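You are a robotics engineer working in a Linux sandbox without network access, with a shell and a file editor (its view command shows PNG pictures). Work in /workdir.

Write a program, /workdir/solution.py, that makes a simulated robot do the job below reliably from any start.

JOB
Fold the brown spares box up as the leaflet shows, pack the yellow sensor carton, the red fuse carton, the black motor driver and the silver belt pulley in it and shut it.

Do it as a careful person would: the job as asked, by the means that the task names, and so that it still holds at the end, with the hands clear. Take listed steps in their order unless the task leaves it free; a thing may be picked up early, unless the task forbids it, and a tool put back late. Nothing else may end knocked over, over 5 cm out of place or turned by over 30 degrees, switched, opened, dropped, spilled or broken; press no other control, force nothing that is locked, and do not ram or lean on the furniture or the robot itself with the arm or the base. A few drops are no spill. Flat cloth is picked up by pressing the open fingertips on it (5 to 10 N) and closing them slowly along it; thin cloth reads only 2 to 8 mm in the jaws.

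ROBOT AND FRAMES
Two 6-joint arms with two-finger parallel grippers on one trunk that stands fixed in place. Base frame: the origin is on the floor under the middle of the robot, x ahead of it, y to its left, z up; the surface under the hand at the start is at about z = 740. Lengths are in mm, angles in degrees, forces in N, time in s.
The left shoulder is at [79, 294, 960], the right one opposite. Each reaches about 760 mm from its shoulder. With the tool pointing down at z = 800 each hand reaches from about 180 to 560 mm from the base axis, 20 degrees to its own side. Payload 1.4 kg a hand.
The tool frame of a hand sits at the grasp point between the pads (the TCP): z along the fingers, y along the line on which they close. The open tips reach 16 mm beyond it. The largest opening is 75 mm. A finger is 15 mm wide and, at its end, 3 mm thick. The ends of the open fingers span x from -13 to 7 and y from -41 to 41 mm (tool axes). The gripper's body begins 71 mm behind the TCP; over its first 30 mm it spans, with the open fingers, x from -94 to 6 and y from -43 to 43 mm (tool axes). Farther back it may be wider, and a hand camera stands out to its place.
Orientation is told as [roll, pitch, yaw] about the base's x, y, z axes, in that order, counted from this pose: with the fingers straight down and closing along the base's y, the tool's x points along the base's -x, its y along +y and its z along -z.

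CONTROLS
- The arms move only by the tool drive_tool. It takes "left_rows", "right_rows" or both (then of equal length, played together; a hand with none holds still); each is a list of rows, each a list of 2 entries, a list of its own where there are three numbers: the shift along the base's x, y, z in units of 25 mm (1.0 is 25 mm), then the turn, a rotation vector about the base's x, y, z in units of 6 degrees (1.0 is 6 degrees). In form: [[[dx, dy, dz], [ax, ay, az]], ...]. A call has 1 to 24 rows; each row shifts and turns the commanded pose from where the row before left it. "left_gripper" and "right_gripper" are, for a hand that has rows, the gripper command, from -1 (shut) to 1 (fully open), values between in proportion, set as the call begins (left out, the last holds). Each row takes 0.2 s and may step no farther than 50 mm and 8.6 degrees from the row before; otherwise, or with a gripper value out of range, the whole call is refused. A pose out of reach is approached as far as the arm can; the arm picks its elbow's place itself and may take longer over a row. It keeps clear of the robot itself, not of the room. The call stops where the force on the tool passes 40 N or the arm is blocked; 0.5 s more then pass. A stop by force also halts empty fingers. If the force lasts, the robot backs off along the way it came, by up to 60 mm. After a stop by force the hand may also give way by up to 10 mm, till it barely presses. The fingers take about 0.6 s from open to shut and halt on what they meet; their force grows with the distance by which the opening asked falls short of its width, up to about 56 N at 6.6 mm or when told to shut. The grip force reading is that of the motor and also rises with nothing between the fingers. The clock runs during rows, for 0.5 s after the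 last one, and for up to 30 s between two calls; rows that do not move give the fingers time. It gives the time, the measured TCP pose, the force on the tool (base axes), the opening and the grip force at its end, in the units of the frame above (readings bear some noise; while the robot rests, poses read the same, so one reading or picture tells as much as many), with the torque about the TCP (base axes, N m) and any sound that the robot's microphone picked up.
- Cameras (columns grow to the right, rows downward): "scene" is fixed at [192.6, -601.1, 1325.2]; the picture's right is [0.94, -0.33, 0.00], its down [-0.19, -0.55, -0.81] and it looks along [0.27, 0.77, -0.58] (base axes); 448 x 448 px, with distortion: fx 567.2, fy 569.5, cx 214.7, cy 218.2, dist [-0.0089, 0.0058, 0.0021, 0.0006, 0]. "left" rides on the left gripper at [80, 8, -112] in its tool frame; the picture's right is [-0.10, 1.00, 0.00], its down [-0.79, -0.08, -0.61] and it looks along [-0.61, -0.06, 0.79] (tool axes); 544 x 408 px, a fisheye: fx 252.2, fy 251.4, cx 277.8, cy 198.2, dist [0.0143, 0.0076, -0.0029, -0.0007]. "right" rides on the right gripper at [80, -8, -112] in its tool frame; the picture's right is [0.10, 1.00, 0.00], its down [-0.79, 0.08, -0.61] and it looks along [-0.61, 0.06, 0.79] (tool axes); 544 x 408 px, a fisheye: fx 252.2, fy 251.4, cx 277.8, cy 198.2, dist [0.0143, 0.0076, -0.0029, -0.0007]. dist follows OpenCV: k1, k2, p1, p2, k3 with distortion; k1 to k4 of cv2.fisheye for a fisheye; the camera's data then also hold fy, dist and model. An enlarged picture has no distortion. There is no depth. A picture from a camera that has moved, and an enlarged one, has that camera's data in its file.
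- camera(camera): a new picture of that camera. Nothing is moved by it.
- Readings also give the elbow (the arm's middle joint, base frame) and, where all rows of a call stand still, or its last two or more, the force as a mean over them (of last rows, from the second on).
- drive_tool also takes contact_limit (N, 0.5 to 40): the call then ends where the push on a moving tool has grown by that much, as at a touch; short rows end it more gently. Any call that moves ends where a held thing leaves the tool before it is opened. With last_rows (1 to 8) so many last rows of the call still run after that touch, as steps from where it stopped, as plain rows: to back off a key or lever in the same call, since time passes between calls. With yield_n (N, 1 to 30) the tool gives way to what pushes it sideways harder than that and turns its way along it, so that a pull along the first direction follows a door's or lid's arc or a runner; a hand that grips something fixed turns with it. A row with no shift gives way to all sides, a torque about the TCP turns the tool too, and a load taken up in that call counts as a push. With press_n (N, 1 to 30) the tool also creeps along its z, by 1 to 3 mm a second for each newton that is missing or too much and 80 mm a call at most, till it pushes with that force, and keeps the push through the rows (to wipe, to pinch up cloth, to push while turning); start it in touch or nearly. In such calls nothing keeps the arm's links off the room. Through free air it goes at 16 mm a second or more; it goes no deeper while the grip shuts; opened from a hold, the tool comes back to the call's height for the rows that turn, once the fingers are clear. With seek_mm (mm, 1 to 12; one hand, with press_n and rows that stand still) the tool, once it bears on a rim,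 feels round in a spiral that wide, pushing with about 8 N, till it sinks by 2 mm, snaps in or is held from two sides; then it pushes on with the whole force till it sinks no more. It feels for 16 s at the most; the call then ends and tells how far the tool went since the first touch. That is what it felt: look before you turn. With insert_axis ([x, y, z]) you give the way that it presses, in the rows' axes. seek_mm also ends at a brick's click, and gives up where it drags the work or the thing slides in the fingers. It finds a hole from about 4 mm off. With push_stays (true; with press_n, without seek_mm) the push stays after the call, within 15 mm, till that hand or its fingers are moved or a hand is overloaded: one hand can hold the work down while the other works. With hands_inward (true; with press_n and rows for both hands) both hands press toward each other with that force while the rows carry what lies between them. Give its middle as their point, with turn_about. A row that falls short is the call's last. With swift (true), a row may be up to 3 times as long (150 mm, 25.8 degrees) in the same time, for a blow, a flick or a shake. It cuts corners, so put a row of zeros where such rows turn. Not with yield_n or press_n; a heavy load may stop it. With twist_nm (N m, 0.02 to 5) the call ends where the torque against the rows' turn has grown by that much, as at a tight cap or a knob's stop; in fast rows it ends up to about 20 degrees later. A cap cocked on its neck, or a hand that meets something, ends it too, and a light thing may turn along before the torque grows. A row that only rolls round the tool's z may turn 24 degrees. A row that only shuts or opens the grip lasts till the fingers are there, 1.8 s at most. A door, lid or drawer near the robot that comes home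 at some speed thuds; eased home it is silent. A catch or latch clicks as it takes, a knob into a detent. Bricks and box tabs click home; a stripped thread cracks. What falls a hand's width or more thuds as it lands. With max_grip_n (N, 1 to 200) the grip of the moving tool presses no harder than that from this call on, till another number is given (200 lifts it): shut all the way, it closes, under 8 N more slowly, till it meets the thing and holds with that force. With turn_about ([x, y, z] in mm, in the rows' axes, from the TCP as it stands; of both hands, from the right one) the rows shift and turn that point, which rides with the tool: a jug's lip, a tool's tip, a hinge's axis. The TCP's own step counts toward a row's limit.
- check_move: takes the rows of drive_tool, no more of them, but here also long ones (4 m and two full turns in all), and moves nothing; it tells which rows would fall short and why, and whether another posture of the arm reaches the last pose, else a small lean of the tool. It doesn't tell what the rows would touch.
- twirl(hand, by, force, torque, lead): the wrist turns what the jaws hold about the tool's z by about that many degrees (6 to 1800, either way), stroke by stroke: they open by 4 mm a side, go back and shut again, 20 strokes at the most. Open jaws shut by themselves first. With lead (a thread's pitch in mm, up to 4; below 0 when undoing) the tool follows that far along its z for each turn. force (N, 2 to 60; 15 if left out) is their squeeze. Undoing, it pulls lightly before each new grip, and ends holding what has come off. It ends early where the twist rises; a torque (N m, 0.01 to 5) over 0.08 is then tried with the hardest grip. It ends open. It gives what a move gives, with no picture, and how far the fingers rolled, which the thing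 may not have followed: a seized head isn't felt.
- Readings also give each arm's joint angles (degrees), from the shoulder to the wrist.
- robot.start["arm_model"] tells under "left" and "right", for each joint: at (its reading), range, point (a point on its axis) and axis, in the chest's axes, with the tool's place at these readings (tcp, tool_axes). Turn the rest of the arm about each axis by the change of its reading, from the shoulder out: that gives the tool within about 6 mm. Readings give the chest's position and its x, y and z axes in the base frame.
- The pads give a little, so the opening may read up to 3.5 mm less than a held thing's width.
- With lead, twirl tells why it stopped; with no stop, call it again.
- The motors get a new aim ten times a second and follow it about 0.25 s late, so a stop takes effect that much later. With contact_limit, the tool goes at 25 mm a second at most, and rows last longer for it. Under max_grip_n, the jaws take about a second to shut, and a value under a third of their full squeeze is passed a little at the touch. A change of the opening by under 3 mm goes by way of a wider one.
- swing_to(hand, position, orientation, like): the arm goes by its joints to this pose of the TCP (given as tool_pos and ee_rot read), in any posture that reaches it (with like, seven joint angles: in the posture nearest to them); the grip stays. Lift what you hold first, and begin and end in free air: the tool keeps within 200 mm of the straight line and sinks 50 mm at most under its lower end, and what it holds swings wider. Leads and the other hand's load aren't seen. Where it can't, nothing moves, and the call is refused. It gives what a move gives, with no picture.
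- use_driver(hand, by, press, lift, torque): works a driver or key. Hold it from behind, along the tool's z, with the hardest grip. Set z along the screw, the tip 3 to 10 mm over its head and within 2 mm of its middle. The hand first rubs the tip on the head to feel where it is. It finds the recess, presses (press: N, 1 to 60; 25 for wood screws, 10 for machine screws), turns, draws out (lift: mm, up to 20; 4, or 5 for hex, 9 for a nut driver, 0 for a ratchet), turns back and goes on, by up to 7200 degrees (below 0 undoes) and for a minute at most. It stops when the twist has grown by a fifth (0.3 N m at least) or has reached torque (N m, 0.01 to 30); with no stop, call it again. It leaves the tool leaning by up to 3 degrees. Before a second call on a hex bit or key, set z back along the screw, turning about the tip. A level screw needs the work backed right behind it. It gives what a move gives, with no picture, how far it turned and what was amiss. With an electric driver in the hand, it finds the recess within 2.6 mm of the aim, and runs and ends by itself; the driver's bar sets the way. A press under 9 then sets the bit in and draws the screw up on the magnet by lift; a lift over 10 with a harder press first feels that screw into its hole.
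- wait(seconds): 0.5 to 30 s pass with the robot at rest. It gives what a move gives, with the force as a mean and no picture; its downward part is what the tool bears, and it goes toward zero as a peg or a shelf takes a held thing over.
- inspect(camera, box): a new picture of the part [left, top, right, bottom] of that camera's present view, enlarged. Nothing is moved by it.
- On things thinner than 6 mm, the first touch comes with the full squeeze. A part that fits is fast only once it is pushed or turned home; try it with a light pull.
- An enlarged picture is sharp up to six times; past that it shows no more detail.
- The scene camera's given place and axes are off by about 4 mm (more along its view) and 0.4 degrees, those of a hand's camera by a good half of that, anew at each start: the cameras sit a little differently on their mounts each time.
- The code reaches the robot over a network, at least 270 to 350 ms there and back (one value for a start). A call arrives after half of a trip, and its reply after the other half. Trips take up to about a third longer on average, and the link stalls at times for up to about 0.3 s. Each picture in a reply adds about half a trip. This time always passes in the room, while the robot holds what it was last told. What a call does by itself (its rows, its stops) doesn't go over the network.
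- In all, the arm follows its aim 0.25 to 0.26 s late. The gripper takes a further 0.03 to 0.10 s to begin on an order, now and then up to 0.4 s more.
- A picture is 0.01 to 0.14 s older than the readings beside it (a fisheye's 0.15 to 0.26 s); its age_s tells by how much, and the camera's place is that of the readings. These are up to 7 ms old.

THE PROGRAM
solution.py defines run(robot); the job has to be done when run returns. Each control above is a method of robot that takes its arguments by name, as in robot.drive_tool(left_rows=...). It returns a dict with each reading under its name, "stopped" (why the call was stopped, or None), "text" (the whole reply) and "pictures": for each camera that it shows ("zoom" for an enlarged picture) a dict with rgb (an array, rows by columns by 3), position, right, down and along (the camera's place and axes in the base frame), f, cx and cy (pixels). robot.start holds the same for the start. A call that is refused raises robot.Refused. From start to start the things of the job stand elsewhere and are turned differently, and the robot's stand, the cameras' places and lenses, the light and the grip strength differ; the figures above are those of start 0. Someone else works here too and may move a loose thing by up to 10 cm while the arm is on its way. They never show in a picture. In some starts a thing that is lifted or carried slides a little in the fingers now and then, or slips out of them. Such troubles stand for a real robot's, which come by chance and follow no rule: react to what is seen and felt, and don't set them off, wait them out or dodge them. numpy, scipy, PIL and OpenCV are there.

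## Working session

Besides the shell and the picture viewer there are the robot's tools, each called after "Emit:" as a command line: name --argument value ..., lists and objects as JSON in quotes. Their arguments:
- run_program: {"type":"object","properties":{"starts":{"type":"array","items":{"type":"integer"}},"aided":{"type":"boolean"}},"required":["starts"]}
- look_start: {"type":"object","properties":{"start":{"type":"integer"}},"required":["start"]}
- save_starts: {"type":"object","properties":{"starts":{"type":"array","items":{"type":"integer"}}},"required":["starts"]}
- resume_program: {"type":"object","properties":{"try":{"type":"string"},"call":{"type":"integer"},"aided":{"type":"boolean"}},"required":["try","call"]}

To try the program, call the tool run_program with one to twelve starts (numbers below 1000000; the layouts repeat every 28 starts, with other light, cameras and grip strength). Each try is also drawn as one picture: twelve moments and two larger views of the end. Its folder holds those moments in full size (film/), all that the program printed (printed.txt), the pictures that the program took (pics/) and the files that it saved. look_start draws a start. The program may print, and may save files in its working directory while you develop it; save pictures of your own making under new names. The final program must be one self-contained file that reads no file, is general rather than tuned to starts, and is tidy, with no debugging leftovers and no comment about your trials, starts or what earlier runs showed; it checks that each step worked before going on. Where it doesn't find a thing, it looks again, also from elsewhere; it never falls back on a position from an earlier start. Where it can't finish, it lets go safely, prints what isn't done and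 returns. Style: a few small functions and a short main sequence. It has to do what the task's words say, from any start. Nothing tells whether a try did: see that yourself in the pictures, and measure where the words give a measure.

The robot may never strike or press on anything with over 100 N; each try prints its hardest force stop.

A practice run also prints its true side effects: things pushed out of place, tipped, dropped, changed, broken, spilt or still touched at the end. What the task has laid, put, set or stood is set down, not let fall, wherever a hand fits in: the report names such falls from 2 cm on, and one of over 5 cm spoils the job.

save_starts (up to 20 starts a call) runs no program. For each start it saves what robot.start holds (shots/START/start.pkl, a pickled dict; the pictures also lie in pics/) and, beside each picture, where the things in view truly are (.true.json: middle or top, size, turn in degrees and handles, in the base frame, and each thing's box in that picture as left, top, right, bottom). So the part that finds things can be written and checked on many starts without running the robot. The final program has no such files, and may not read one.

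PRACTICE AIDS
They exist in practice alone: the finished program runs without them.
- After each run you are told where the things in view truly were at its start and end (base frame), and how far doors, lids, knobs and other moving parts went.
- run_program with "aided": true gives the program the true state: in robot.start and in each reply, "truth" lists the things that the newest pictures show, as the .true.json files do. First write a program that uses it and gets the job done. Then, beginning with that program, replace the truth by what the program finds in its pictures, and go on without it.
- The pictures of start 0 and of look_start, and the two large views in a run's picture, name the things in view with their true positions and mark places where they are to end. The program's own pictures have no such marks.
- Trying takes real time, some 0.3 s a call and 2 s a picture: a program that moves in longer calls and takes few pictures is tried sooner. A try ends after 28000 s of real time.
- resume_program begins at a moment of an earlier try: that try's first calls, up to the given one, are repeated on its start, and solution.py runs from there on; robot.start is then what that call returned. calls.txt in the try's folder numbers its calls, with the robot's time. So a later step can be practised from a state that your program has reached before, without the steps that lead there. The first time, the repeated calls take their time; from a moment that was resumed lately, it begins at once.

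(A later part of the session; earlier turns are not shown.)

```bash
cd /workdir; cat src/a_geometry.py src/b_camera.py src/c_arm.py
```

```text
"""Folds the spares box as its leaflet shows, packs the four parts in it and shuts it.

Lengths are in mm, angles in degrees, forces in N.  The box frame has its origin on the mat under
the middle of the box's floor, u toward the far side wall, v toward the front wall and z up.
"""
from collections import namedtuple
from copy import copy

import cv2
import numpy as np

RAD = np.pi / 180
TABLE = 740.0
CARD = 3.0
HANDS = ("left", "right")
U, V, UP = np.eye(3)
DOWNWARD = np.diag([-1.0, 1.0, -1.0])


class Trouble(Exception):
    """A step did not go as planned."""


def turn(vector):
    """Rotation matrix of a rotation vector."""
    return cv2.Rodrigues(np.asarray(vector, float) * RAD)[0]


def turn_of(matrix):
    """Rotation vector of a rotation matrix."""
    return cv2.Rodrigues(matrix)[0].ravel() / RAD


def unit(vector):
    return vector / (np.linalg.norm(vector, axis=-1, keepdims=True) + 1e-12)


def skew(vector):
    return np.cross(np.eye(3), vector)


def stance(azimuth, pitch=0.0, roll=0.0):
    """Tool axes with the camera toward azimuth, leaning that way by pitch and to its right by roll."""
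    return turn(UP * azimuth) @ turn(U * roll) @ turn(V * pitch) @ np.diag([1.0, -1.0, -1.0])


# ---------------------------------------------------------------------------- the blank

Panel = namedtuple("Panel", "parent hinge outward outline")


def blank_panels():
    """The panels of the flat blank, parents first; outlines run anticlockwise."""
    def symmetric(half):
        return half + [(-u, v) for u, v in half[::-1]]

    inner = [(80.8, 134.3), (77.2, 182), (64, 182), (61.5, 185), (30.5, 185), (28, 182)]
    panels = {
        "floor": Panel(None, 0, U, symmetric([(84, -76.6), (84, 76.7)])),
        "front wall": Panel("floor", 76.7, V, symmetric([(85, 76.7), (85, 127.5)])),
        "wall top": Panel("front wall", 127.5, V, symmetric([(81, 127.5), (81, 134.3)])),
        "inner wall": Panel("wall top", 134.3, V, symmetric(inner)),
        "back wall": Panel("floor", 76.6, -V, symmetric([(83.4, -127.4), (83.4, -76.6)])),
        "lid": Panel("back wall", 127.4, -V, symmetric([(79.5, -270), (79.5, -127.4)])),
        "flap": Panel("lid", 270, -V, symmetric([(62.2, -311.2), (74, -270)])),
    }
    for end, sign in (("far", 1), ("near", -1)):
        def mirrored(*points):
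            return [(sign * u, v) for u, v in points][::sign]

        side = end + " side"
        panels[side] = Panel("floor", 84, sign * U, mirrored((84, -73), (134.5, -73), (134.5, 73), (84, 73)))
        panels[end + " front ear"] = Panel(
            side, 73.2, V, mirrored((87, 73.2), (132.3, 73.2), (132.3, 112), (121.7, 132), (87, 132)))
        panels[end + " back ear"] = Panel(
            side, 73.2, -V, mirrored((87.3, -130.7), (122, -130.7), (132.3, -111), (132.3, -73.2), (87.3, -73.2)))
        panels[end + " wing"] = Panel("lid", 79, sign * U, mirrored(
            (79, -263), (121.9, -245), (121.7, -179.5), (113, -162.3), (104.6, -149.6), (95.6, -139.8),
            (87.9, -134.6), (79, -133)))
    return panels


PANELS = blank_panels()
NAMES = list(PANELS)


def lineage(name):
    return [] if name is None else [name] + lineage(PANELS[name].parent)


CARRIED_BY = np.array([[crease in lineage(name) for crease in NAMES] for name in NAMES])
HINGES = np.array([p.outward * p.hinge + UP * CARD / 2 for p in PANELS.values()])
HINGE_AXES = np.array([np.cross(p.outward, UP) for p in PANELS.values()])


def folded(angles):
    """Turn and shift that take each panel from the flat blank to its place at these crease angles."""
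    turns, shifts = [np.eye(3)], [np.zeros(3)]
    for k, name in enumerate(NAMES[1:], 1):
        parent = NAMES.index(PANELS[name].parent)
        turns.append(turns[parent] @ turn(HINGE_AXES[k] * angles[k]))
        shifts.append(shifts[parent] + (turns[parent] - turns[k]) @ HINGES[k])
    return np.array(turns), np.array(shifts)


def outline_points(step, corners):
    """Points along the panels' rims in the card's mid-plane, their outward normals and their panels."""
    points, normals, owners = [], [], []
    for k, panel in enumerate(PANELS.values()):
        ring = np.c_[panel.outline, np.full(len(panel.outline), CARD / 2)]
        for a, b in zip(ring, np.roll(ring, -1, 0)):
            length, along = np.linalg.norm(b - a), unit(b - a)
            if corners:
                places = np.arange(0, length, step)
            else:
                places = np.linspace(2.5, length - 2.5, int(length / step)) if length > 8 else []
            points += [a + along * s for s in places]
            normals += [np.cross(along, UP)] * len(places)
            owners += [k] * len(places)
    return np.array(points), np.array(normals), np.array(owners)


RIM = outline_points(4, corners=False)
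CONTOUR = outline_points(16, corners=True)


# ---------------------------------------------------------------------------- pictures

MAT_HUE = np.array([-0.28, -0.15])
CARD_HUE = np.array([0.185, -0.27])
MOUNTS = {"left": (np.array([79.51, 7.66, -111.65]), turn([-28.43, -31.36, 91.76])),
          "right": (np.array([79.13, -7.76, -111.92]), turn([-30.57, -27.71, 81.09]))}


def sample(image, pixels, mode=cv2.INTER_LINEAR):
    pixels = pixels.astype("f4")
    return cv2.remap(image, pixels[..., 0], pixels[..., 1], mode)


def peak(values, places, half_width):
    """Place and height of each row's highest peak, between samples."""
    rows, best = np.arange(len(values)), values.argmax(1)
    near = np.clip(best[:, None] + np.arange(-half_width, half_width + 1), 0, values.shape[1] - 1)
    weights = np.maximum(values[rows[:, None], near], 0) ** 2 + 1e-12
    return (places[near] * weights).sum(1) / weights.sum(1), values[rows, best]


def robust_step(slopes, gaps, scale, stiffness, pull, looseness=1.0):
    """Step that closes the gaps, outliers aside, against a spring; also the stiffness after it."""
    step = np.zeros(slopes.shape[1])
    for _ in range(5):
        weights = 1 / (scale ** 2 + (gaps - slopes @ step) ** 2) / looseness
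        total = stiffness + slopes.T @ (slopes * weights[:, None])
        step = np.linalg.solve(total, slopes.T @ (weights * gaps) + stiffness @ pull)
    return step, total


class View:
    """A hand camera's picture, with its colour cast taken out by the mat's green."""

    def __init__(self, picture, cast=None):
        self.lens = picture
        self.rgb = cv2.GaussianBlur(picture["rgb"].astype("f4"), (0, 0), 0.7) + 3
        hue = np.log(self.rgb[..., [0, 2]] / self.rgb[..., [1]])
        lit = self.rgb.max(-1) > 22
        if cast is None:
            green = lit & (np.linalg.norm(hue - MAT_HUE, axis=-1) < 0.17)
            cast = np.median(hue[green], axis=0) - MAT_HUE if green.sum() > 2000 else np.zeros(2)
        self.cast, self.hue = cast, (hue - cast).astype("f4")
        self.red = np.where(lit, self.hue[..., 0], 0).astype("f4")
        self.mat = lit & (np.linalg.norm(self.hue - MAT_HUE, axis=-1) < 0.15)
        self.card = lit & (np.linalg.norm(self.hue - CARD_HUE - [0.06, -0.08], axis=-1) < 0.22)
        self.tone = (self.card.astype("f4") - self.mat)[::2, ::2].copy()
        self.place = self.axes = None

    def pixels(self, points):
        """Where points show in the fisheye picture."""
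        local = (points - self.place) @ self.axes
        off_axis = np.hypot(local[..., 0], local[..., 1]) + 1e-9
        angle = np.minimum(np.arctan2(off_axis, local[..., 2]), 1.7)
        bent = angle * np.polyval([*self.lens["dist"][::-1], 1], angle ** 2) / off_axis
        return local[..., :2] * bent[..., None] * [self.lens["f"], self.lens["fy"]] + [self.lens["cx"], self.lens["cy"]]

    def across(self, points, normals, tangents):
        """Pixels of rim points, the rim's normals there and how far a shift of a point moves it along them."""
        pixels = self.pixels(points)
        slopes = np.stack([self.pixels(points + 0.1 * axis) - pixels for axis in np.eye(3)], -1) / 0.1
        outward = unit(np.einsum("nij,nj->ni", slopes, tangents)) @ [[0, 1], [-1, 0]]
        outward *= np.sign(np.einsum("ni,nij,nj->n", outward, slopes, normals))[:, None]
        return pixels, outward, np.einsum("ni,nij->nj", outward, slopes)

    def shape(self, points, owners):
        """Half-size mask of the outlines through these points."""
        mask = np.zeros(self.tone.shape, "u1")
        pixels = np.round(self.pixels(points) * 8).astype("i4")
        for outline in np.split(pixels, np.flatnonzero(np.diff(owners)) + 1):
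            cv2.fillPoly(mask, [outline], 1, shift=4)
        return mask

    def contrast(self, pixels, outward):
        """How clear an edge of card runs near each pixel, from 0 to 1."""
        line = pixels[:, None] + outward[:, None] * np.arange(-5, 6)[:, None]
        shade, card = np.log(sample(self.rgb, line) + 1), sample(self.card.astype("f4"), line)
        steps = np.linalg.norm(shade[:, 2:] - shade[:, :-2], axis=-1) * card[:, :-2] * (1 - np.abs(np.arange(-4, 5)) / 12)
        return np.clip(steps.max(1) / 0.15 - 0.3, 0, 1)

    def card_edges(self, pixels, outward, reach):
        """How far out from each pixel the card gives way to the mat, and whether it does."""
        steps = np.arange(-reach - 3, reach + 3.01, 0.5)
        red = sample(self.red, pixels[:, None] + outward[:, None] * steps[:, None])
        drop = (red[:, 5:-7] - red[:, 7:-5]) * ((red[:, :-12] > 0.07) & (red[:, :-12] < 0.6) & (red[:, 12:] < -0.14))
        gaps, height = peak(drop, steps[6:-6], 2)
        return gaps, height > 0.04


def camera_mount(hand, view):
    """The camera's true place and axes on the tool, from the outline of the open fingers."""
    depth = 13.5 - 6 * np.arange(10)
    outer = np.c_[np.full(10, 6.6), [40.27, 41.38, 42.43, 43.48, 44.58, 46.69, 49.17, 51.72, 54.18, 56.7], depth]
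    inner = np.r_[[[4.1, 37.7, 15.5], [0.1, 37.67, 15.5], [-3.9, 37.7, 15.5]],
                  np.c_[-7.4 - 4.5 * np.arange(7), [37.83, 37.65, 37.48, 37.61, 37.75, 37.96, 38.1], depth[:7]]]
    finger = (np.r_[outer, inner, [[6.0, 38.8, 15.5]]], np.array([V] * 10 + [-V] * 10 + [U]),
              np.r_[np.gradient(outer, axis=0), np.gradient(inner, axis=0), [V]])
    points, normals, tangents = (np.r_[part, part * [1, -1, 1]] for part in finger)
    place, axes = MOUNTS[hand]
    change = np.zeros(6)
    for reach in (12, 8, 5, 3, 2, 2):
        view.place, view.axes = place + change[:3], turn(change[3:]) @ axes
        pixels, outward, slopes = view.across(points, normals, tangents)
        steps = np.arange(-reach - 1, reach + 1.01, 0.25)
        rgb = sample(view.rgb, pixels[:, None] + outward[:, None] * steps[:, None], cv2.INTER_CUBIC)
        grey = (np.ptp(rgb[:, :-8], axis=-1) < 25) & (rgb[:, :-8].max(-1) < 110)
        brighter = rgb[:, 6:-2].max(-1) > rgb[:, 2:-6].max(-1)
        gaps, _ = peak(np.linalg.norm(rgb[:, 6:-2] - rgb[:, 2:-6], axis=-1) * brighter * (grey + 0.2), steps[4:-4], 4)
        slopes = -np.c_[slopes, np.cross(points - view.place, slopes) * RAD]
        change += robust_step(slopes, gaps, max(0.5, reach / 6), np.diag([0.25] * 3 + [16.0] * 3), -change)[0]
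    return change


# ---------------------------------------------------------------------------- the arms

JOINTS = [0, 1, 3, 4, 5, 6]
SERVO = np.array([80, 80, 80, 10, 10, 10]) * RAD      # N m per degree of lag
FRICTION = np.array([0.3, 1.05, 0.7, 0.7, 0.6, 0.55])  # lag of a slowly moving joint
FLEX = np.array([0.05, 0.05, 0.05, 0.7, 1.05, 0])     # degrees per N m that the readings miss
MOST_STRETCH = 130, 23                                 # of the command beyond the tool; more reads as blocked

# What makes a reading differ from the truth: joint offsets, the shoulder's pose, sag, link lengths,
# a remainder that changes from pose to pose, and the camera's mount.
FAULT_SPREAD = np.array([1, 1.5, 1.5, 3, 2, 3, 6, 6, 6, 1.2, 1.2, 0.3, 0.1, 0.1, 0.2, 0.2, 2, 2, 2,
                         1, 1, 0.8, 0.2, 0.2, 0.2, 0.3, 0.3, 0.3, 0.2, 0.2, 0.2])
FAULT_MEAN = np.r_[np.zeros(14), 0.7, 1.05, np.zeros(15)]
REMAINDER, OF_TOOL = np.arange(19, 25), 25

Way = namedtuple("Way", "point axes tip force pace", defaults=((0, 0, 15.5), (0, 0, 0), 30))
Way.__doc__ = "The tool's point tip goes to point (box frame) by pace mm a row, and pushes with force."


class Arm:
    """An arm's kinematics, and the commands that make its soft joints give a true pose and force."""

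    margin = 0.3   # kept from the ends of the joints' ranges

    def __init__(self, hand, start):
        model, chest = start["arm_model"][hand], np.array([0, 0, 960.0])
        self.hand = hand
        self.zero, self.limits = np.array(model["at"])[JOINTS], np.array(model["range"])[JOINTS]
        self.pivots, self.axes = np.array(model["point"])[JOINTS] + chest, unit(np.array(model["axis"])[JOINTS])
        self.tool = np.array(model["tcp"]) + chest, turn(turn_of(np.array(model["tool_axes"]).T))
        self.mounts, self.cast, self.trim = [], None, np.zeros(6)
        self.command = self.goal = self.joints = self.lag = self.spring = None

    def forward(self, joints):
        """Tool place and axes, their rates per joint and the joints' pivots."""
        spin, shift, axes, pivots = np.eye(3), np.zeros(3), [], []
        for axis, pivot, angle in zip(self.axes, self.pivots, joints - self.zero):
            axes.append(spin @ axis)
            pivots.append(spin @ pivot + shift)
            spin = spin @ turn(axis * angle)
            shift = pivots[-1] - spin @ pivot
        place, axes, pivots = spin @ self.tool[0] + shift, np.array(axes), np.array(pivots)
        return place, spin @ self.tool[1], np.r_[np.cross(axes, place - pivots).T * RAD, axes.T], pivots

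    def inverse(self, place, axes, joints=None):
        """Joint angles for a pose as the arm reads it, or None."""
        if joints is None:
            reach = place - self.pivots[0]
            joints = np.array([np.arctan2(reach[1], reach[0]) / RAD * self.axes[0, 2], 40, 90, 50, 90, 0])
        for _ in range(40):
            now, now_axes, rates, _ = self.forward(joints)
            miss = np.r_[place - now, turn_of(axes @ now_axes.T)]
            if np.abs(miss).max() < 0.05:
                return joints
            step = np.linalg.solve(rates.T @ rates + 0.01 * np.eye(6), rates.T @ miss)
            joints = joints + step * min(1, 25 / np.abs(step).max())
        return None

    def slack(self, joints):
        """Distance of the joint that is nearest to an end of its range."""
        return -99 if joints is None else np.minimum(joints - self.limits[:, 0], self.limits[:, 1] - joints).min()

    def fault_effects(self, joints):
        """Shift and turn of the tool per unit of each fault."""
        place, axes, rates, pivots = self.forward(joints)
        masses = [pivots[2], pivots[3], place - axes @ [44, 0, 100]]
        loads = [sum(np.cross(m - pivots[k], -0.0118 * UP) @ rates[3:, k] for m in masses[min(k - 1, 2):])
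                 for k in range(1, 5)]
        links = np.c_[unit(pivots[2] - pivots[1]), unit(pivots[3] - pivots[2]), rates[3:, 1]]
        none, same = np.zeros((3, 3)), np.eye(3)
        return np.hstack([rates, np.block([[same, skew(pivots[0] - place) * RAD], [none, same]]),
                          rates[:, 1:5] * loads, np.r_[links, none], np.eye(6),
                          np.block([[axes, skew(axes @ MOUNTS[self.hand][0]) @ axes * RAD], [none, axes]])])

    def true_pose(self, joints, faults):
        place, axes = self.forward(joints)[:2]
        error = self.fault_effects(joints)[:, :OF_TOOL] @ faults[:OF_TOOL]
        return place + error[:3], turn(error[3:]) @ axes

    def bent(self, joints):
        """Joint readings less the bending that a push brings about."""
        return joints - (self.joints + self.spring - joints) * SERVO * FLEX * self.spring.any()

    def settings(self, place, axes, tip, force, faults):
        """Command that takes the tool on to a true pose, pushing with force at tip."""
        joints = self.joints
        for _ in range(2):
            error = self.fault_effects(joints)[:, :OF_TOOL] @ faults[:OF_TOOL]
            joints = self.inverse(place - error[:3], turn(-error[3:]) @ axes, joints)
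            if joints is None:
                raise Trouble(f"the {self.hand} hand cannot reach {place.round()}")
        rates = self.forward(joints)[2]
        torques = rates.T @ np.r_[force / RAD, np.cross(axes @ tip, force)] / 1000
        most = FRICTION * (1 - 0.3 * np.clip((np.abs(joints - self.joints) - 0.5) / 2, 0, 1))
        self.lag, self.joints = np.clip(self.lag + (joints - self.joints) * FRICTION * 4, -most, most), joints
        spring = torques * (1 / SERVO + FLEX)
        stretch = np.linalg.norm((rates @ spring).reshape(2, 3), axis=1) / MOST_STRETCH
        self.spring = spring / max(1, *stretch)
        wanted = joints + self.spring + self.lag + self.trim
        if self.slack(wanted) < self.margin:
            raise Trouble(f"the {self.hand} hand cannot reach {place.round()}")
        return self.forward(wanted)[:2]

    def rows_to(self, place, axes):
        """Rows of drive_tool from the present command to a new one."""
        shift, spin = place - self.command[0], turn_of(axes @ self.command[1].T)
        count = int(max(np.linalg.norm(shift) / 49, np.linalg.norm(spin) / 8.5)) + 1
        self.command = place, axes
        return [[(shift / count / 25).tolist(), (spin / count / 6).tolist()]] * count

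    def rows(self, ways, origin, frame, faults):
        """Rows of drive_tool that follow ways given in a frame."""
        rows = []
        for way in ways:
            place, axes, force = self.goal
            tip = np.array(way.tip, float)
            start, end, push = place + axes @ tip, origin + frame @ way.point, frame @ way.force
            spin = turn_of(frame @ way.axes @ axes.T)
            count = 1 + int(max(np.linalg.norm(end - start) / way.pace, np.linalg.norm(spin) / 7,
                                np.linalg.norm((push - force) / [2, 2, 5])))
            for part in np.arange(1, count + 1) / count:
                tilted = turn(spin * part) @ axes
                self.goal = start + (end - start) * part - tilted @ tip, tilted, force + (push - force) * part
                rows += self.rows_to(*self.settings(*self.goal[:2], tip, self.goal[2], faults))
        return rows
```

```bash
cd /workdir; cat src/d_cell.py
```

```text
# ---------------------------------------------------------------------------- robot and box together

FAULTS = {"left": np.arange(31), "right": np.arange(31, 62)}
POSE = np.arange(62, 65)
ANGLES = np.arange(65, 65 + len(NAMES))
BASE_FRAME = np.array([0, 0, TABLE]), np.eye(3)

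Fit = namedtuple("Fit", "state doubt agreeing strain")


def box_frame(state):
    x, y, yaw = state[POSE]
    return np.array([x, y, TABLE]), turn(UP * yaw)


def placed(state, points, owners):
    """Base-frame places of points of the flat blank, and the panels' turns and shifts."""
    origin, frame = box_frame(state)
    turns, shifts = folded(state[ANGLES])
    turns, shifts = frame @ turns, shifts @ frame.T + origin
    return np.einsum("nij,nj->ni", turns[owners], points) + shifts[owners], turns, shifts


def box_shape(view, state):
    return view.shape(placed(state, CONTOUR[0], CONTOUR[2])[0], CONTOUR[2])


def overlap(view, state):
    """Card-coloured less mat-coloured pixels within the box's outline."""
    return float((box_shape(view, state) * view.tone).sum())


def rim_contrast(view, state, name):
    """How well the picture shows the free rim of a panel, and of what it carries, where the state has it."""
    panel = PANELS[name]
    use = CARRIED_BY[RIM[2], NAMES.index(name)] & (RIM[0] @ panel.outward > panel.hinge + 5)
    points, turns, _ = placed(state, RIM[0][use], RIM[2][use])
    turns = turns[RIM[2][use]]
    normals = np.einsum("nij,nj->ni", turns, RIM[1][use])
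    return view.contrast(*view.across(points, normals, np.cross(turns[:, :, 2], normals))[:2]).mean()


def climb(score, start, steps):
    """Pattern search for the highest score."""
    best, top = start, score(start)
    for size in (1, 0.5, 0.25, 0.125):
        for _ in range(12):
            trials = [best + sign * size * step for step in steps for sign in (1, -1)]
            scores = [score(trial) for trial in trials]
            if max(scores) <= top:
                break
            best, top = trials[int(np.argmax(scores))], max(scores)
    return best, top


def rim_gaps(view, state, reach):
    """Misses of the box's visible rim, and their rates per camera shift and turn and per box state."""
    points, turns, shifts = placed(state, RIM[0], RIM[2])
    normals, faces = np.einsum("nij,nj->ni", turns[RIM[2]], RIM[1]), turns[RIM[2], :, 2]
    sight = view.place - points
    points = points - faces * (np.sign((sight * normals).sum(1) * (sight * faces).sum(1)) * CARD / 2)[:, None]
    pixels, outward, slopes = view.across(points, normals, np.cross(faces, normals))
    beyond = sample(box_shape(view, state), (pixels + 5 * outward)[:, None] / 2, cv2.INTER_NEAREST)[:, 0]
    gaps, found = view.card_edges(pixels, outward, reach)
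    use = found & (beyond == 0)
    points, slopes = points[use], slopes[use]
    hinges = np.einsum("kij,kj->ki", turns, HINGES) + shifts
    swings = np.cross(np.einsum("kij,kj->ki", turns, HINGE_AXES), points[:, None] - hinges)
    by_angle = np.einsum("nki,ni->nk", swings, slopes) * CARRIED_BY[RIM[2][use]] * RAD
    by_yaw = np.cross(points - box_frame(state)[0], slopes)[:, 2] * RAD
    return gaps[use], -np.c_[slopes, np.cross(points - view.place, slopes) * RAD], np.c_[slopes[:, :2], by_yaw, by_angle]


class Cell:
    """The robot, with one running estimate of its arms' faults, the box's pose and its crease angles."""

    def __init__(self, robot):
        self.robot, self.reply = robot, robot.start
        self.arms = {hand: Arm(hand, robot.start) for hand in HANDS}
        self.state = np.r_[FAULT_MEAN, FAULT_MEAN, 350, 50, 0, np.zeros(len(NAMES))]
        self.doubt = np.diag(np.r_[FAULT_SPREAD, FAULT_SPREAD, 200, 200, 90, np.full(len(NAMES), 0.01)] ** 2)
        for hand in HANDS:
            self.resume(hand)

    def joints(self, hand):
        return np.array(self.reply[hand + "_joint angles"])[JOINTS]

    def gap(self, hand):
        return self.reply[hand + "_finger_gap"]

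    def tip(self, hand, tip=(0, 0, 15.5)):
        """Where a point of the tool is in the box frame."""
        arm = self.arms[hand]
        place, axes = arm.true_pose(arm.bent(self.joints(hand)), self.state[FAULTS[hand]])
        origin, frame = box_frame(self.state)
        return (place + axes @ tip - origin) @ frame

    def resume(self, hand, command=None):
        """Goes on from where the arm is."""
        arm = self.arms[hand]
        arm.joints, arm.lag, arm.spring = self.joints(hand), np.zeros(6), np.zeros(6)
        arm.command = command or arm.forward(arm.joints)[:2]
        arm.goal = *arm.true_pose(arm.joints, self.state[FAULTS[hand]]), np.zeros(3)

    def move(self, ways, gaps=None, hold=1, frame=None):
        """Takes the hands along their ways together; gaps are finger openings."""
        frame, gaps = frame or box_frame(self.state), gaps or {}
        rows = {hand: self.arms[hand].rows(ways.get(hand, []), *frame, self.state[FAULTS[hand]])
                for hand in HANDS if hand in ways or hand in gaps}
        count = max(map(len, rows.values())) + hold
        still = [[[0, 0, 0], [0, 0, 0]]] * count
        for first in range(0, count, 24):
            call = {hand + "_rows": (own + still)[:count][first:first + 24] for hand, own in rows.items()}
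            call.update({hand + "_gripper": min(gap, 75) / 37.5 - 1 for hand, gap in gaps.items()})
            self.reply = self.robot.drive_tool(**call)
            if self.reply["stopped"] or "short" in self.reply["text"]:
                raise Trouble(self.reply["stopped"] or "a move fell short")

    def feasible(self, hand, choices):
        """The first of some lists of ways that the hand can follow with room to spare."""
        for ways in choices:
            arm = copy(self.arms[hand])
            arm.margin = 6
            try:
                arm.rows(ways, *box_frame(self.state), self.state[FAULTS[hand]])
                return ways
            except Trouble:
                continue
        raise Trouble(f"the {hand} hand cannot reach its work")

    def borne(self, hand):
        """How much of the force that the hand should push with meets resistance, from about 0 to 1."""
        arm = self.arms[hand]
        return (arm.joints + arm.spring - self.joints(hand)) * SERVO @ arm.spring / (arm.spring * SERVO @ arm.spring)

    def miss(self, hand, way):
        return way.point - self.tip(hand, way.tip)

    def insist(self, hand, way, direction, rounds=3):
        """Pushes on along a direction until the hand has got to a way's point."""
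        aim = way.point
        for _ in range(rounds):
            short = self.miss(hand, way) @ direction
            if short < 2:
                break
            aim = aim + direction * min(short + 1, 12)
            self.move({hand: [way._replace(point=aim)]})

    def swing(self, hand, point, axes):
        """Takes a hand by its joints to a point over the table; its command is then known for sure."""
        place, tilt = BASE_FRAME[0] + point, axes @ DOWNWARD
        euler = np.array([np.arctan2(tilt[2, 1], tilt[2, 2]), -np.arcsin(tilt[2, 0]), np.arctan2(tilt[1, 0], tilt[0, 0])])
        self.reply = self.robot.swing_to(hand=hand, position=place.tolist(), orientation=(euler / RAD).tolist())
        self.resume(hand, (place, axes))

    def angle(self, name):
        return self.state[ANGLES[NAMES.index(name)]]

    def expect(self, name, angle, spread=6.0):
        """Notes that a crease has been worked and should now stand near this angle."""
        index = ANGLES[NAMES.index(name)]
        self.forget([index], [angle], [spread])

    def forget(self, indices, values, spreads):
        self.state[indices] = values
        self.doubt[indices, :] = self.doubt[:, indices] = 0
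        self.doubt[indices, indices] = np.square(spreads)

    def aim_camera(self, hand, view, state):
        """Sets the view's camera pose; returns its shift and turn per unit of each fault."""
        arm, joints = self.arms[hand], self.joints(hand)
        mount = np.median(arm.mounts, axis=0) if arm.mounts else np.zeros(6)
        place, axes = arm.forward(joints)[:2]
        effects = arm.fault_effects(joints)
        error = effects @ state[FAULTS[hand]]
        axes = turn(error[3:]) @ axes
        stalk = axes @ (MOUNTS[hand][0] + mount[:3])
        view.place, view.axes = place + error[:3] + stalk, axes @ turn(mount[3:]) @ MOUNTS[hand][1]
        return np.r_[effects[:3] - skew(stalk) @ effects[3:] * RAD, effects[3:]]

    def view(self, hand):
        arm = self.arms[hand]
        view = View(self.robot.camera(camera=hand)["pictures"][hand], arm.cast)
        arm.cast = view.cast
        if not arm.goal[2].any():
            arm.trim += 0.25 * np.clip(arm.joints - self.joints(hand), -1, 1)
        if len(arm.mounts) < 5 and self.gap(hand) > 74.5:
            arm.mounts.append(camera_mount(hand, view))
        self.forget(FAULTS[hand][REMAINDER], 0, FAULT_SPREAD[REMAINDER])
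        self.aim_camera(hand, view, self.state)
        return view

    def fit(self, hand, view, guess, leeway):
        """The estimate that fits the box's rim in a view, if the box may have moved by leeway."""
        doubt, state = self.doubt.copy(), guess.copy()
        doubt[POSE, POSE] += np.square([leeway, leeway, leeway / 3])
        stiffness = np.linalg.inv(doubt)
        for reach in (24, 16, 10, 6, 4, 3, 3):
            by_fault = self.aim_camera(hand, view, state)
            gaps, by_camera, by_box = rim_gaps(view, state, reach)
            slopes = np.zeros((len(gaps), len(state)))
            slopes[:, FAULTS[hand]], slopes[:, POSE[0]:] = by_camera @ by_fault, by_box
            step, total = robust_step(slopes, gaps, max(0.5, reach / 5), stiffness, self.state - state, looseness=6)
            state += step
        change = state - self.state
        return Fit(state, np.linalg.inv(total), int((np.abs(gaps - slopes @ step) < 1).sum()), change @ stiffness @ change)

    def update(self, hand, view, guess, leeway):
        """Takes a view into the estimate and notes in it how many rim points agree."""
        fit = self.fit(hand, view, self.state, leeway)
        if fit.strain > 15 or np.abs(guess - fit.state)[POSE].max() > 8:
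            others = self.fit(hand, view, guess, leeway), self.fit(hand, view, guess, 80)
            fit = max(zip((fit, *others), (0, 0, 12)), key=lambda f: f[0].agreeing / 3 - f[0].strain - f[1])[0]
        view.agreeing = fit.agreeing if fit.agreeing >= 30 and fit.strain < 60 else 0
        if view.agreeing:
            self.state, self.doubt = fit.state, fit.doubt
        self.aim_camera(hand, view, self.state)
        return view

    def look(self, hand, creases=(), leeway=1.0):
        """Finds the box anew in a hand's picture, with no trust in the named creases' angles."""
        view, axes = self.view(hand), np.eye(len(self.state))
        for name in creases:
            change = axes[ANGLES[NAMES.index(name)]]
            changes = np.arange(0, 121, 3) - self.angle(name)
            states = self.state + change * changes[:, None]
            scores = [rim_contrast(view, state, name) + overlap(view, state) / 1000 for state in states]
            self.note(name, np.clip(np.array(scores[::2]) - max(scores) + .95,0,1))
            self.expect(name, self.angle(name) + changes[np.argmax(scores)], 4)
        guess, _ = climb(lambda s: overlap(view, s) - 4 * np.linalg.norm((s - self.state)[POSE] * [1, 1, 3]),
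                         self.state, axes[POSE] * [[24], [24], [8]])
        return self.update(hand, view, guess, leeway)

    def find_blank(self, hand):
        """Searches a hand's picture for the flat blank, wherever it lies."""
        view, axes = self.view(hand), np.eye(len(self.state))
        seeds = []
        for yaw in range(-180, 180, 30):
            for y in (-150, 50, 250):
                seed = self.state.copy()
                seed[POSE] = 340, y, yaw
                seeds.append(climb(lambda s: overlap(view, s), seed, axes[POSE] * [[60], [60], [20]]))
        guess = max(seeds, key=lambda seed: seed[1])[0]
        self.forget(POSE, guess[POSE], [40, 40, 15])
        return self.update(hand, view, guess, 0)
```

```bash
cd /workdir; cat src/e_fold.py dev/dbg.py; cat build.sh lg
```

```text
# ---------------------------------------------------------------------------- folding

OWN_SIDE = {"left": 1, "right": -1}
OTHER = {"left": "right", "right": "left"}
CORNER = np.array([6.6, 0, 15.5])   # of the fingertips, on the camera's side
HOLD = 22
CARD_IN_JAWS = 1.0                  # the opening reads more than this with card between the fingers


def abreast(hand, pitch, lean=0.0):
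    """Jaws along u and the camera on the hand's own side, leaning to that side by pitch and toward u by lean."""
    return stance(90 * OWN_SIDE[hand], pitch, lean * OWN_SIDE[hand])


def waiting(hand, distance=100):
    """Where a hand has a good view of the box."""
    return Way((0, distance * OWN_SIDE[hand], 115), abreast(hand, 10))


def stand_by(cell, hands=HANDS, gap=75):
    cell.move({hand: [waiting(hand, 155)] for hand in hands}, dict.fromkeys(hands, gap))


def press_ways(u, v, axes, force, height=75):
    """Ways that bring shut fingers down on the card and hold it on the mat with a force."""
    spot = (u, v, CARD)
    return [Way((u, v, height), axes, CORNER), Way((u, v, 16), axes, CORNER), Way(spot, axes, CORNER, pace=5),
            Way(spot, axes, CORNER, force * UP / 2), Way(spot, axes, CORNER, force)]


def slide_blank(cell, target):
    """Drags the flat blank by its two ends, under the fingertips, to a pose (x, y, yaw)."""
    start = cell.state[POSE].copy()
    spots = {"left": [(0, 160), (60, 160), (110, 100)], "right": [(0, -290), (50, -285), (100, -220)]}
    down, along, up = {}, {}, {}
    for hand in HANDS:
        paths = [[turn(UP * yaw) @ [*spot, CARD] + [x, y, 0] for x, y, yaw in np.linspace(start, target, 7)] for spot in spots[hand]]
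        path, axes = max(paths, key=lambda p: min(p[0][0], 240)), abreast(hand, 10)
        down[hand] = press_ways(*path[0][:2], axes, -7 * UP)
        along[hand] = [Way(b, axes, CORNER, 3.6 * (b - a) / (np.linalg.norm(b - a) + 0.5) - 7 * UP, 20) for a, b in zip(path, path[1:])]
        up[hand] = [Way(path[-1], axes, CORNER, -7 * UP), Way(path[-1], axes, CORNER), Way(path[-1] + 40 * UP, axes, CORNER)]
    for ways in down, along, up:
        cell.move(ways, dict.fromkeys(HANDS, 0), frame=BASE_FRAME)
    cell.forget(POSE, target, [15, 15, 5])


def place_blank(cell, target):
    """Slides the blank until it lies where both hands can work round it."""
    for _ in range(4):
        miss = target - cell.state[POSE]
        if (np.abs(miss) < [9, 15, 4]).all():
            return
        stand_by(cell)
        slide_blank(cell, target)
        stand_by(cell)
        cell.look("left", leeway=10)
        cell.look("right")


def holding(hand, lean):
    """Jaws along v and the camera toward the robot, leaning to the hand's own side."""
    return stance(180 + 20 * OWN_SIDE[hand], 0, lean * OWN_SIDE[hand])


class Holder:
    """A hand that pins the card to the mat at a spot."""

    def __init__(self, hand, u, v, axes, force):
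        self.hand, self.spot, self.ways = hand, np.array([u, v, CARD]), press_ways(u, v, axes, -force * UP)

    def hover(self):
        return {self.hand: self.ways[:1]}

    def press(self):
        return {self.hand: self.ways[1:]}

    def brace(self, force):
        return {self.hand: [self.ways[-1]._replace(force=self.ways[-1].force + force)]}

    def release(self):
        return {self.hand: self.ways[2::-1]}


class Leaf:
    """A panel whose parent lies flat, and the hands that fold it up; lift is the force this takes at its rim."""

    SPAN = 40

    def __init__(self, name, hand, holder, length, lift, pitch):
        self.name, self.hand, self.holder, self.length, self.lift, self.pitch = name, hand, holder, length, lift, pitch
        self.outward = PANELS[name].outward
        self.outer = V * np.sign(self.axes(0)[:, 1] @ self.outward)
        self.nail, self.pad = CORNER - 2.3 * self.outer, CORNER + self.SPAN / 2 * self.outer

    def axes(self, lean):
        """Jaws across the crease, leaning toward it."""
        if self.outward[0]:
            return abreast(self.hand, self.pitch, -self.outward[0] * lean)
        return stance(180, self.pitch, -self.outward[1] * lean)

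    def rim(self, along, angle):
        """The lower edge of the rim at a crease angle, and the panel's direction and normal."""
        crease = np.cross(self.outward, UP)
        radial, normal = turn(crease * angle) @ self.outward, turn(crease * angle) @ UP
        hinge = self.outward * PANELS[self.name].hinge + np.abs(crease) * along + UP * CARD / 2
        return hinge + radial * self.length - normal * CARD / 2, radial, normal

    def beside(self, along, height, lean=0, tip=CORNER, force=(0, 0, 0), pace=30):
        return Way(self.rim(along, 0)[0] + 17 * self.outward + height * UP, self.axes(lean), tip, force, pace)

    def landing(self, along, lean, tip):
        """Ways that set a fingertip on the mat beside the flat panel."""
        return [*[self.beside(along, 32, lean, tip)] * 2, self.beside(along, 14, lean, tip, pace=10),
                self.beside(along, 0, lean, tip, pace=4), self.beside(along, 0, lean, tip, -3 * UP)]

    def pry(self, cell, along, push):
        """Pushes the flat rim toward the other hand with shut fingers, and carries it up a little by friction."""
        rim = self.rim(along, 0)[0]
        line = (self.holder.spot - rim) * [1, 1, 0]
        inward = push * line / -(line @ self.outward)
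        touch = Way(rim + 3 * self.outward, self.axes(3), self.nail, -3 * self.outward - 3 * UP, 10)
        cell.move({self.hand: self.landing(along, 3, self.nail) + [touch]}, {self.hand: 0}, hold=0)
        ways = [Way(rim, self.axes(2), self.nail, inward - down * UP) for down in (3, 1)]
        for angle in range(4, 37, 4):
            rim, radial, normal = self.rim(along, angle)
            force = self.lift * min(angle / 13, 1) * normal + turn(np.cross(self.outward, UP) * angle) @ inward
            ways.append(Way(rim, self.axes(np.clip(angle - 14, 2, 16)), self.nail, force))
        cell.move({self.hand: ways, **self.holder.brace(-0.6 * inward)})
        cell.move({self.hand: [self.beside(along, 35), self.beside(along, 75)], **self.holder.brace(0)}, {self.hand: self.SPAN})

    def scoop(self, along, undercut):
        """Ways that slide a leaning fingertip under the raised rim and lead the panel nearly upright."""
        under = self.rim(along, 0)[0] - 5 * self.outward
        ways = self.landing(along, -undercut / 2, self.pad)
        ways += [Way(under, self.axes(-undercut), self.pad, -6 * self.outward - 2.5 * UP, 8)] * 3
        for angle in range(16, 81, 8):
            rim, radial, normal = self.rim(along, angle)
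            lean, depth = np.interp(angle, [48, 80], [-undercut, 0]), np.interp(angle, [16, 40, 80], [10, 14, 22])
            force = self.lift * np.interp(angle, [16, 48], [0.75, 1]) * normal - np.interp(angle, [25, 70], [5, 0]) * radial
            ways.append(Way(rim - depth * self.rim(along, 90 + lean)[1], self.axes(lean), self.pad, force))
        return ways

    def bend(self, along, radius, angles):
        """Ways that turn the jaws with the gripped panel about its crease."""
        rims = [self.rim(along, angle) for angle in angles]
        return [Way(rim + (radius - self.length) * radial + normal * CARD / 2, self.axes(angle - 90), CORNER)
                for angle, (rim, radial, normal) in zip(angles, rims)]

    def seize(self, cell, along):
        """Scoops the raised panel up and shuts the jaws on it; tells whether they have it."""
        hand = self.hand
        ways = cell.feasible(hand, (self.scoop(along, undercut) for undercut in (22, 17, 12, 7, 3)))
        cell.move({hand: ways, **self.holder.brace(2.5 * self.outward)})
        cell.move({hand: self.bend(along, self.length - 24, [86, 88, 90]), **self.holder.brace(0)}, {hand: 0}, hold=2)
        return cell.gap(hand) > CARD_IN_JAWS

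    def overbend(self, cell, most):
        """Bends the gripped panel as far past the upright as the hand can lean."""
        grip = cell.tip(self.hand, CORNER)
        spot = grip @ np.abs(np.cross(self.outward, UP)), grip[2] - CARD / 2
        ways = cell.feasible(self.hand, (self.bend(*spot, np.linspace(92, last, 8)) for last in range(most, 90, -6)))
        cell.move({self.hand: ways}, hold=2)
        cell.move({self.hand: ways[::-2]}, hold=0)

    def fold_up(self, cell, pry_at, grip_at, most=143):
        """Folds the panel so far that it stays most of the way up."""
        hand, holder = self.hand, self.holder
        cell.move({hand: [self.beside(pry_at, 75)], **holder.hover()}, dict.fromkeys(HANDS, 0))
        cell.look(holder.hand, leeway=3)
        cell.move(holder.press())
        cell.look(hand, leeway=5)
        for push in np.array([2.6, 2.9, 2.4, 3.1, 2.6]) * self.lift:
            self.pry(cell, pry_at, push)
            cell.expect(self.name, 10, 4)
            cell.look(hand, leeway=8)
            held = self.seize(cell, grip_at)
            if held:
                self.overbend(cell, most)
            free = self.bend(grip_at, self.length - 20, [80, 80]) + self.bend(grip_at, self.length + 25, [80])
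            cell.move({hand: free + [self.beside(pry_at, 75)]}, {hand: self.SPAN})
            cell.expect(self.name, most / 2 if held else 10, 3 if held else 8)
            cell.look(hand, leeway=6)
            if held:
                return
        raise Trouble(f"the {self.name} does not come up")


def raise_side(cell, sign):
    hand = "left" if sign > 0 else "right"
    own, holder = OWN_SIDE[hand], OTHER[hand]
    holder = Holder(holder, -44 * sign, -28 * own, holding(holder, 25), HOLD)
    Leaf("far side" if sign > 0 else "near side", hand, holder, 50.5, 4.0, 33).fold_up(cell, 14 * own, 30 * own)
    cell.move(holder.release())


def on_panel(cell, name, point, angles):
    """Box-frame place of a point of a panel, and the panel's turn, were some creases at other angles."""
    turns, shifts = folded([angles.get(crease, cell.angle(crease)) for crease in NAMES])
    k = NAMES.index(name)
    return turns[k] @ point + shifts[k], turns[k]


def ear_ways(cell, name, hand, first):
    """Ways on which the jaws twist an ear in from the first angle on, holding its side wall upright."""
    sign, end = np.sign(PANELS[name].outline[0])
    azimuth, reach = (90, 42) if sign == end else (270, 33)
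    ways = []
    for angle in np.linspace(first, 154, 11):
        point = on_panel(cell, name, (sign * 110, end * (73 + reach), CARD / 2), {name: min(angle, 146), PANELS[name].parent: 92})[0]
        lean = turn(U * OWN_SIDE[hand] * np.interp(angle, [10, 70], [-14, 0])) @ turn(V * -6 * sign)
        ways.append(Way(point, lean @ stance(azimuth + sign * end * angle)))
    return ways


def turn_ear_in(cell, name, hand):
    """Takes an ear loosely between the fingers and twists it in well past the square, from where it springs back."""
    sign, end = np.sign(PANELS[name].outline[0])
    ways = cell.feasible(hand, (ear_ways(cell, name, hand, cell.angle(name) + ahead) for ahead in range(0, 50, 8)))
    top = on_panel(cell, name, (sign * 124, end * 110, CARD / 2), {})[0]
    start = ways[0]._replace(point=np.r_[top[:2] - [3 * sign, 0], ways[0].point[2]])
    cell.move({hand: [start._replace(point=start.point + 42 * UP), start._replace(pace=14)]}, {hand: 46})
    cell.move({}, {hand: 7}, hold=2)
    cell.move({hand: [ways[0]._replace(pace=6), *ways[1:], ways[-1], ways[-3], ways[-5]]}, hold=0)
    rest = ways[-5]
    cell.move({hand: [rest, rest, rest._replace(point=rest.point + 40 * UP, pace=20), waiting(hand)]}, {hand: 30})


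def turn_ears_in(cell, end):
    worker = "left" if end == "front" else "right"
    holder = Holder(OTHER[worker], 0, 162 if end == "back" else -170, abreast(OTHER[worker], 22), 16)
    cell.move({worker: [waiting(worker)], **holder.hover()}, {holder.hand: 0})
    cell.move(holder.press())
    cell.look(worker, leeway=5)
    for side in "far", "near":
        name = f"{side} {end} ear"
        turn_ear_in(cell, name, worker)
        cell.expect(PANELS[name].parent, cell.angle(PANELS[name].parent), 5)
        cell.look(worker, [name])
    cell.move(holder.release())


def roll_over(cell, leaf):
    """Rolls the inner wall over the ears with one finger while the other backs the front wall, then pinches it home."""
    span, ways = 35, []
    for sweep in np.arange(cell.angle("front wall"), 226, 10):
        wall, over = min(sweep, 90), max(sweep - 90, 0)
        angles = {"front wall": wall, "wall top": min(over, 90), "inner wall": max(over - 90, 0)}
        point, spin = on_panel(cell, "inner wall", (0, 134.3 + np.interp(over, [90, 135], [28, 35]), 0), angles)
        force = np.interp(sweep, [80, 100], [2.5, 5]) * spin @ UP - np.interp(over, [70, 100, 135], [0, 2, 4]) * V
        ways.append(Way(point, leaf.axes(np.interp(over, [80, 135], [-26, -10])), CORNER - (span / 2 + 1.5) * leaf.outer, force))
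    outside = ways[0]._replace(point=ways[0].point + 32 * V, force=(0, 0, 0))
    cell.move({leaf.hand: [outside._replace(point=outside.point + 25 * UP), outside]}, {leaf.hand: span})
    cell.trace=3
    cell.move({leaf.hand: ways, }, hold=2)
    cell.trace=0
    cell.zoom()
    cell.move({leaf.hand: [Way((0, 73.3, 26), leaf.axes(0), CORNER, pace=6)]}, {leaf.hand: 6}, hold=3)
    cell.zoom()
    cell.move({leaf.hand: [Way((0, 73.3, 26), leaf.axes(0), CORNER)] * 2 + [Way((0, 73.3, 80), leaf.axes(0), CORNER), waiting(leaf.hand)]}, {leaf.hand: 40})


def raise_front(cell):
    holder = Holder("right", -8, -25, holding("right", 18), 18)
    leaf = Leaf("front wall", "left", holder, 105.3, 2.3, 15)
    leaf.fold_up(cell, 0, 0, 94)
    cell.keep('wall')
    roll_over(cell, leaf)
    cell.move(holder.release())
import pickle, time, re, numpy as np, cv2
from core import *
import core
np.set_printoptions(precision=1,suppress=True,linewidth=200)
def log(*a):
    with open('log.txt','a') as f: print(*a,file=f)
def I(v): return '('+','.join('%d'%round(x) for x in v)+')'
def overlay(view,state,path=None,scale=1.5):
    im=cv2.resize(view.lens['rgb'][...,::-1],None,fx=scale,fy=scale)
    for y in view.pixels(placed(state,RIM[0],RIM[2])[0]): cv2.circle(im,tuple(int(c) for c in (y+.5)*scale),0,(255,255,0),-1)
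    if path: cv2.imwrite(path,im)
    return im
def short(n): return ''.join(w[0] for w in n.replace('right','near').replace('left','far').replace('lid wing','g').replace('wing','g').replace('lid flap','flap').split()).upper()
class Dev(Cell):
    trace=False; n=0
    def truth(s,r):
        t=r.get('truth') or []; last=s.__dict__.setdefault('last',{}); out=[]
        for x in t:
            if 'now' in x and 'spares' in x['name']:
                k=short(x['name'][17:])
                if abs(x['now']-last.get(k,0))>1.9: last[k]=x['now']; out.append('%s=%.0f'%(k,x['now']))
            elif x['name']=='brown spares box':
                p=np.array([*x['centre'],(x['yaw']%360)-180,x['tilt']])
                if np.abs(p-last.get('pose',0)).max()>1.9: last['pose']=p; out.append(I(p))
        return ' '.join(out)
    def move(s,ways,gaps=None,hold=1,frame=None):
        if s.trace and len(ways)==1:
            (h,ws),=ways.items()
            if len(ws)>s.trace:
                for i in range(0,len(ws),s.trace): s.move({h:ws[i:i+s.trace]},gaps,0,frame)
                return
        try: Cell.move(s,ways,gaps,hold,frame)
        except Trouble as e:
            log('TROUBLE',e,[l[:200] for l in s.reply['text'].split('\n') if 'short' in l]); raise
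        o,F=frame or box_frame(s.state); o2,F2=box_frame(s.state)
        snd=[l for l in s.reply['text'].split('\n') if re.search('sound|heard|click|thud',l)]
        log('t%.0f'%s.reply['t'],*['%s%se%s%s'%(h[0],I(w[-1].point),I((o2+F2@s.tip(h,w[-1].tip)-o)@F-w[-1].point),(' g%.2g'%s.gap(h) if .5<s.gap(h)<74 else '')+(' b%.1f'%s.borne(h) if s.arms[h].spring.any() else '')) for h,w in ways.items() if len(w)],s.truth(s.reply),*snd)
    def update(s,hand,view,guess,leeway):
        b=s.state.copy(); Cell.update(s,hand,view,guess,leeway); s.n+=1
        overlay(view,s.state,'pics/fit%03d.jpg'%s.n)
        log(' L%d'%s.n,hand[0],view.agreeing,I(s.state[POSE]),*['%s=%.0f'%(short(n),a) for n,a,o in zip(NAMES,s.state[ANGLES],s.__dict__.setdefault('seen',np.zeros(len(NAMES)))) if abs(a-o)>1.9]); s.seen=s.state[ANGLES].copy()
        return view
    def zoom(s,pt=(0,0,20),half=170):
        o,F=box_frame(s.state); pic=s.scene; d=o+F@pt-pic['position']; z=d@pic['along']
        x=d@pic['right']/z*pic['f']+pic['cx']; y=d@pic['down']/z*pic['f']+pic['cy']; k=half/z*pic['f']
        r=s.robot.inspect(camera='scene',box=[int(max(0,x-k)),int(max(0,y-k)),int(min(448,x+k)),int(min(448,y+k))]); log('  zoom',s.truth(r))
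    def note(s,n,v): pass
    def snap(s,h): log('  snap',s.truth(s.robot.camera(camera=h)))
    def keep(s,name):
        s.ncalls=s.robot.n
        pickle.dump({k:v for k,v in s.__dict__.items() if k not in('robot','reply')},open(name+'.pkl','wb')); log('KEEP',name,'call',s.robot.n)
class Count:
    def __init__(s,r): s.r=r; s.n=0; s.start=r.start; s.Refused=r.Refused
    def __getattr__(s,k):
        def f(**kw):
            out=getattr(s.r,k)(**kw); s.n+=1; return out
        return f
def cell_for(robot,path=None,n0=0):
    robot=Count(robot)
    import os; os.makedirs('pics',exist_ok=True)
    if path is None:
        c=Dev(robot); c.scene={k:v for k,v in robot.start['pictures']['scene'].items() if k!='rgb'}; return c
    import glob; r,n=path.split('/')
    c=Dev.__new__(Dev); c.__dict__.update(pickle.load(open(glob.glob(f'/workdir/runs/{r}_*/{n}.pkl')[0],'rb'))); c.robot=robot; c.reply=robot.start; c.n=0; c.trace=False; robot.n=getattr(c,'ncalls',n0)
    return c
#!/bin/bash
cat /workdir/src/[a-z]_*.py > /workdir/dev/core.py
#!/bin/bash
d=$(ls -d /workdir/runs/* | tail -1); echo $d; sed 's/  */ /g; s/ *$//' $d/log.txt | tail -n ${1:-1000} | tr '\n' '|'; echo; ls $d/pics 2>/dev/null | grep zoom.png | sed 's/.png//' | tr '\n' ' '
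```

Emit:
resume_program --try "037_start10" --call 26 --aided true

```text
start 10: the program ran to its end; ended at 307 s after 99 calls; force stops 0; side effects: none; picture: runs/047_start10/film.png
truly, at the start (base frame, mm): brown spares box middle [367.0, 24.0, 741.0], turned 157.0 degrees; yellow sensor carton middle [565.0, 170.0, 750.0], turned 21.0 degrees; brown spares box inside top [367.0, 22.0, 743.0], turned 157.0 degrees; red fuse carton middle [617.0, 71.0, 750.0], turned 158.0 degrees; black motor driver middle [631.0, -19.0, 749.0], turned -92.0 degrees; silver belt pulley middle [624.0, -140.0, 750.0], turned -59.0 degrees; yellow plug middle [303.0, -431.0, 746.0], turned -90.0 degrees; yellow plug middle [303.0, -471.0, 746.0], turned -90.0 degrees; yellow plug middle [303.0, -391.0, 746.0], turned -90.0 degrees; yellow plug middle [303.0, -511.0, 746.0], turned -90.0 degrees; brown spares box right front ear middle [307.0, 161.0, 741.0], turned to -0.0 degrees (shut 90.0, open 0.0); brown spares box right side middle [267.0, 67.0, 741.0], turned to -0.0 degrees (shut 90.0, open 0.0); yellow lead middle [460.0, -432.0, 743.0]; yellow lead middle [460.0, -472.0, 743.0]; brown spares box front wall middle [408.0, 118.0, 741.0], turned to -0.0 degrees (shut 90.0, open 0.0); brown spares box wall top middle [419.0, 144.0, 741.0], turned to -0.0 degrees (shut 90.0, open 0.0)
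truly, at the end (base frame, mm): brown spares box middle [428.0, 61.0, 741.0], turned -178.0 degrees; yellow sensor carton middle [582.0, 172.0, 750.0], turned 14.0 degrees; brown spares box inside top [428.0, 60.0, 743.0], turned -178.0 degrees; red fuse carton middle [617.0, 71.0, 750.0], turned 158.0 degrees; black motor driver middle [631.0, -19.0, 749.0], turned -92.0 degrees; silver belt pulley middle [624.0, -140.0, 750.0], turned -59.0 degrees; brown spares box inner wall middle [424.0, 162.0, 817.0], turned to 6.6 degrees (shut 90.0, open 0.0); brown spares box wall top middle [424.0, 165.0, 788.0], turned to 32.3 degrees (shut 90.0, open 0.0); brown spares box front wall middle [425.0, 152.0, 763.0], turned to 57.9 degrees (shut 90.0, open 0.0); brown spares box lid middle [435.0, -138.0, 742.0], turned to -0.1 degrees (shut 90.0, open 0.0); brown spares box back wall middle [431.0, -41.0, 742.0], turned to 0.1 degrees (shut 90.0, open 0.0); brown spares box left back ear middle [496.0, -20.0, 773.0], turned to 69.2 degrees (shut 90.0, open 0.0); brown spares box left front ear middle [488.0, 138.0, 774.0], turned to 88.1 degrees (shut 90.0, open 0.0); brown spares box right lid wing middle [336.0, -144.0, 742.0], turned to 0.1 degrees (shut 90.0, open 0.0); brown spares box right back ear middle [324.0, -44.0, 752.0], turned to 0.1 degrees (shut 90.0, open 0.0); brown spares box right front ear middle [317.0, 160.0, 752.0], turned to -0.0 degrees (shut 90.0, open 0.0)
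truly, parts that move: brown spares box right front ear turns from 90 (shut) to 0 (open) degrees: -0 at the start, -0 to 0.1 on the way, -0 at the end; brown spares box right side turns from 90 (shut) to 0 (open) degrees: -0 at the start, -0 to 39 on the way, 24.3 at the end; brown spares box front wall turns from 90 (shut) to 0 (open) degrees: -0 at the start, -1.4 to 101.9 on the way, 57.9 at the end; brown spares box wall top turns from 90 (shut) to 0 (open) degrees: -0 at the start, -0.1 to 62.1 on the way, 32.3 at the end; brown spares box inner wall turns from 90 (shut) to 0 (open) degrees: 0 at the start, 0 to 18.7 on the way, 6.6 at the end; brown spares box lid turns from 90 (shut) to 0 (open) degrees: -0 at the start, -0.1 to 0.1 on the way, -0.1 at the end; brown spares box back wall turns from 90 (shut) to 0 (open) degrees: 0 at the start, -0.1 to 0.4 on the way, 0.1 at the end; brown spares box right lid wing turns from 90 (shut) to 0 (open) degrees: 0 at the start, 0 to 0.1 on the way, 0.1 at the end
```

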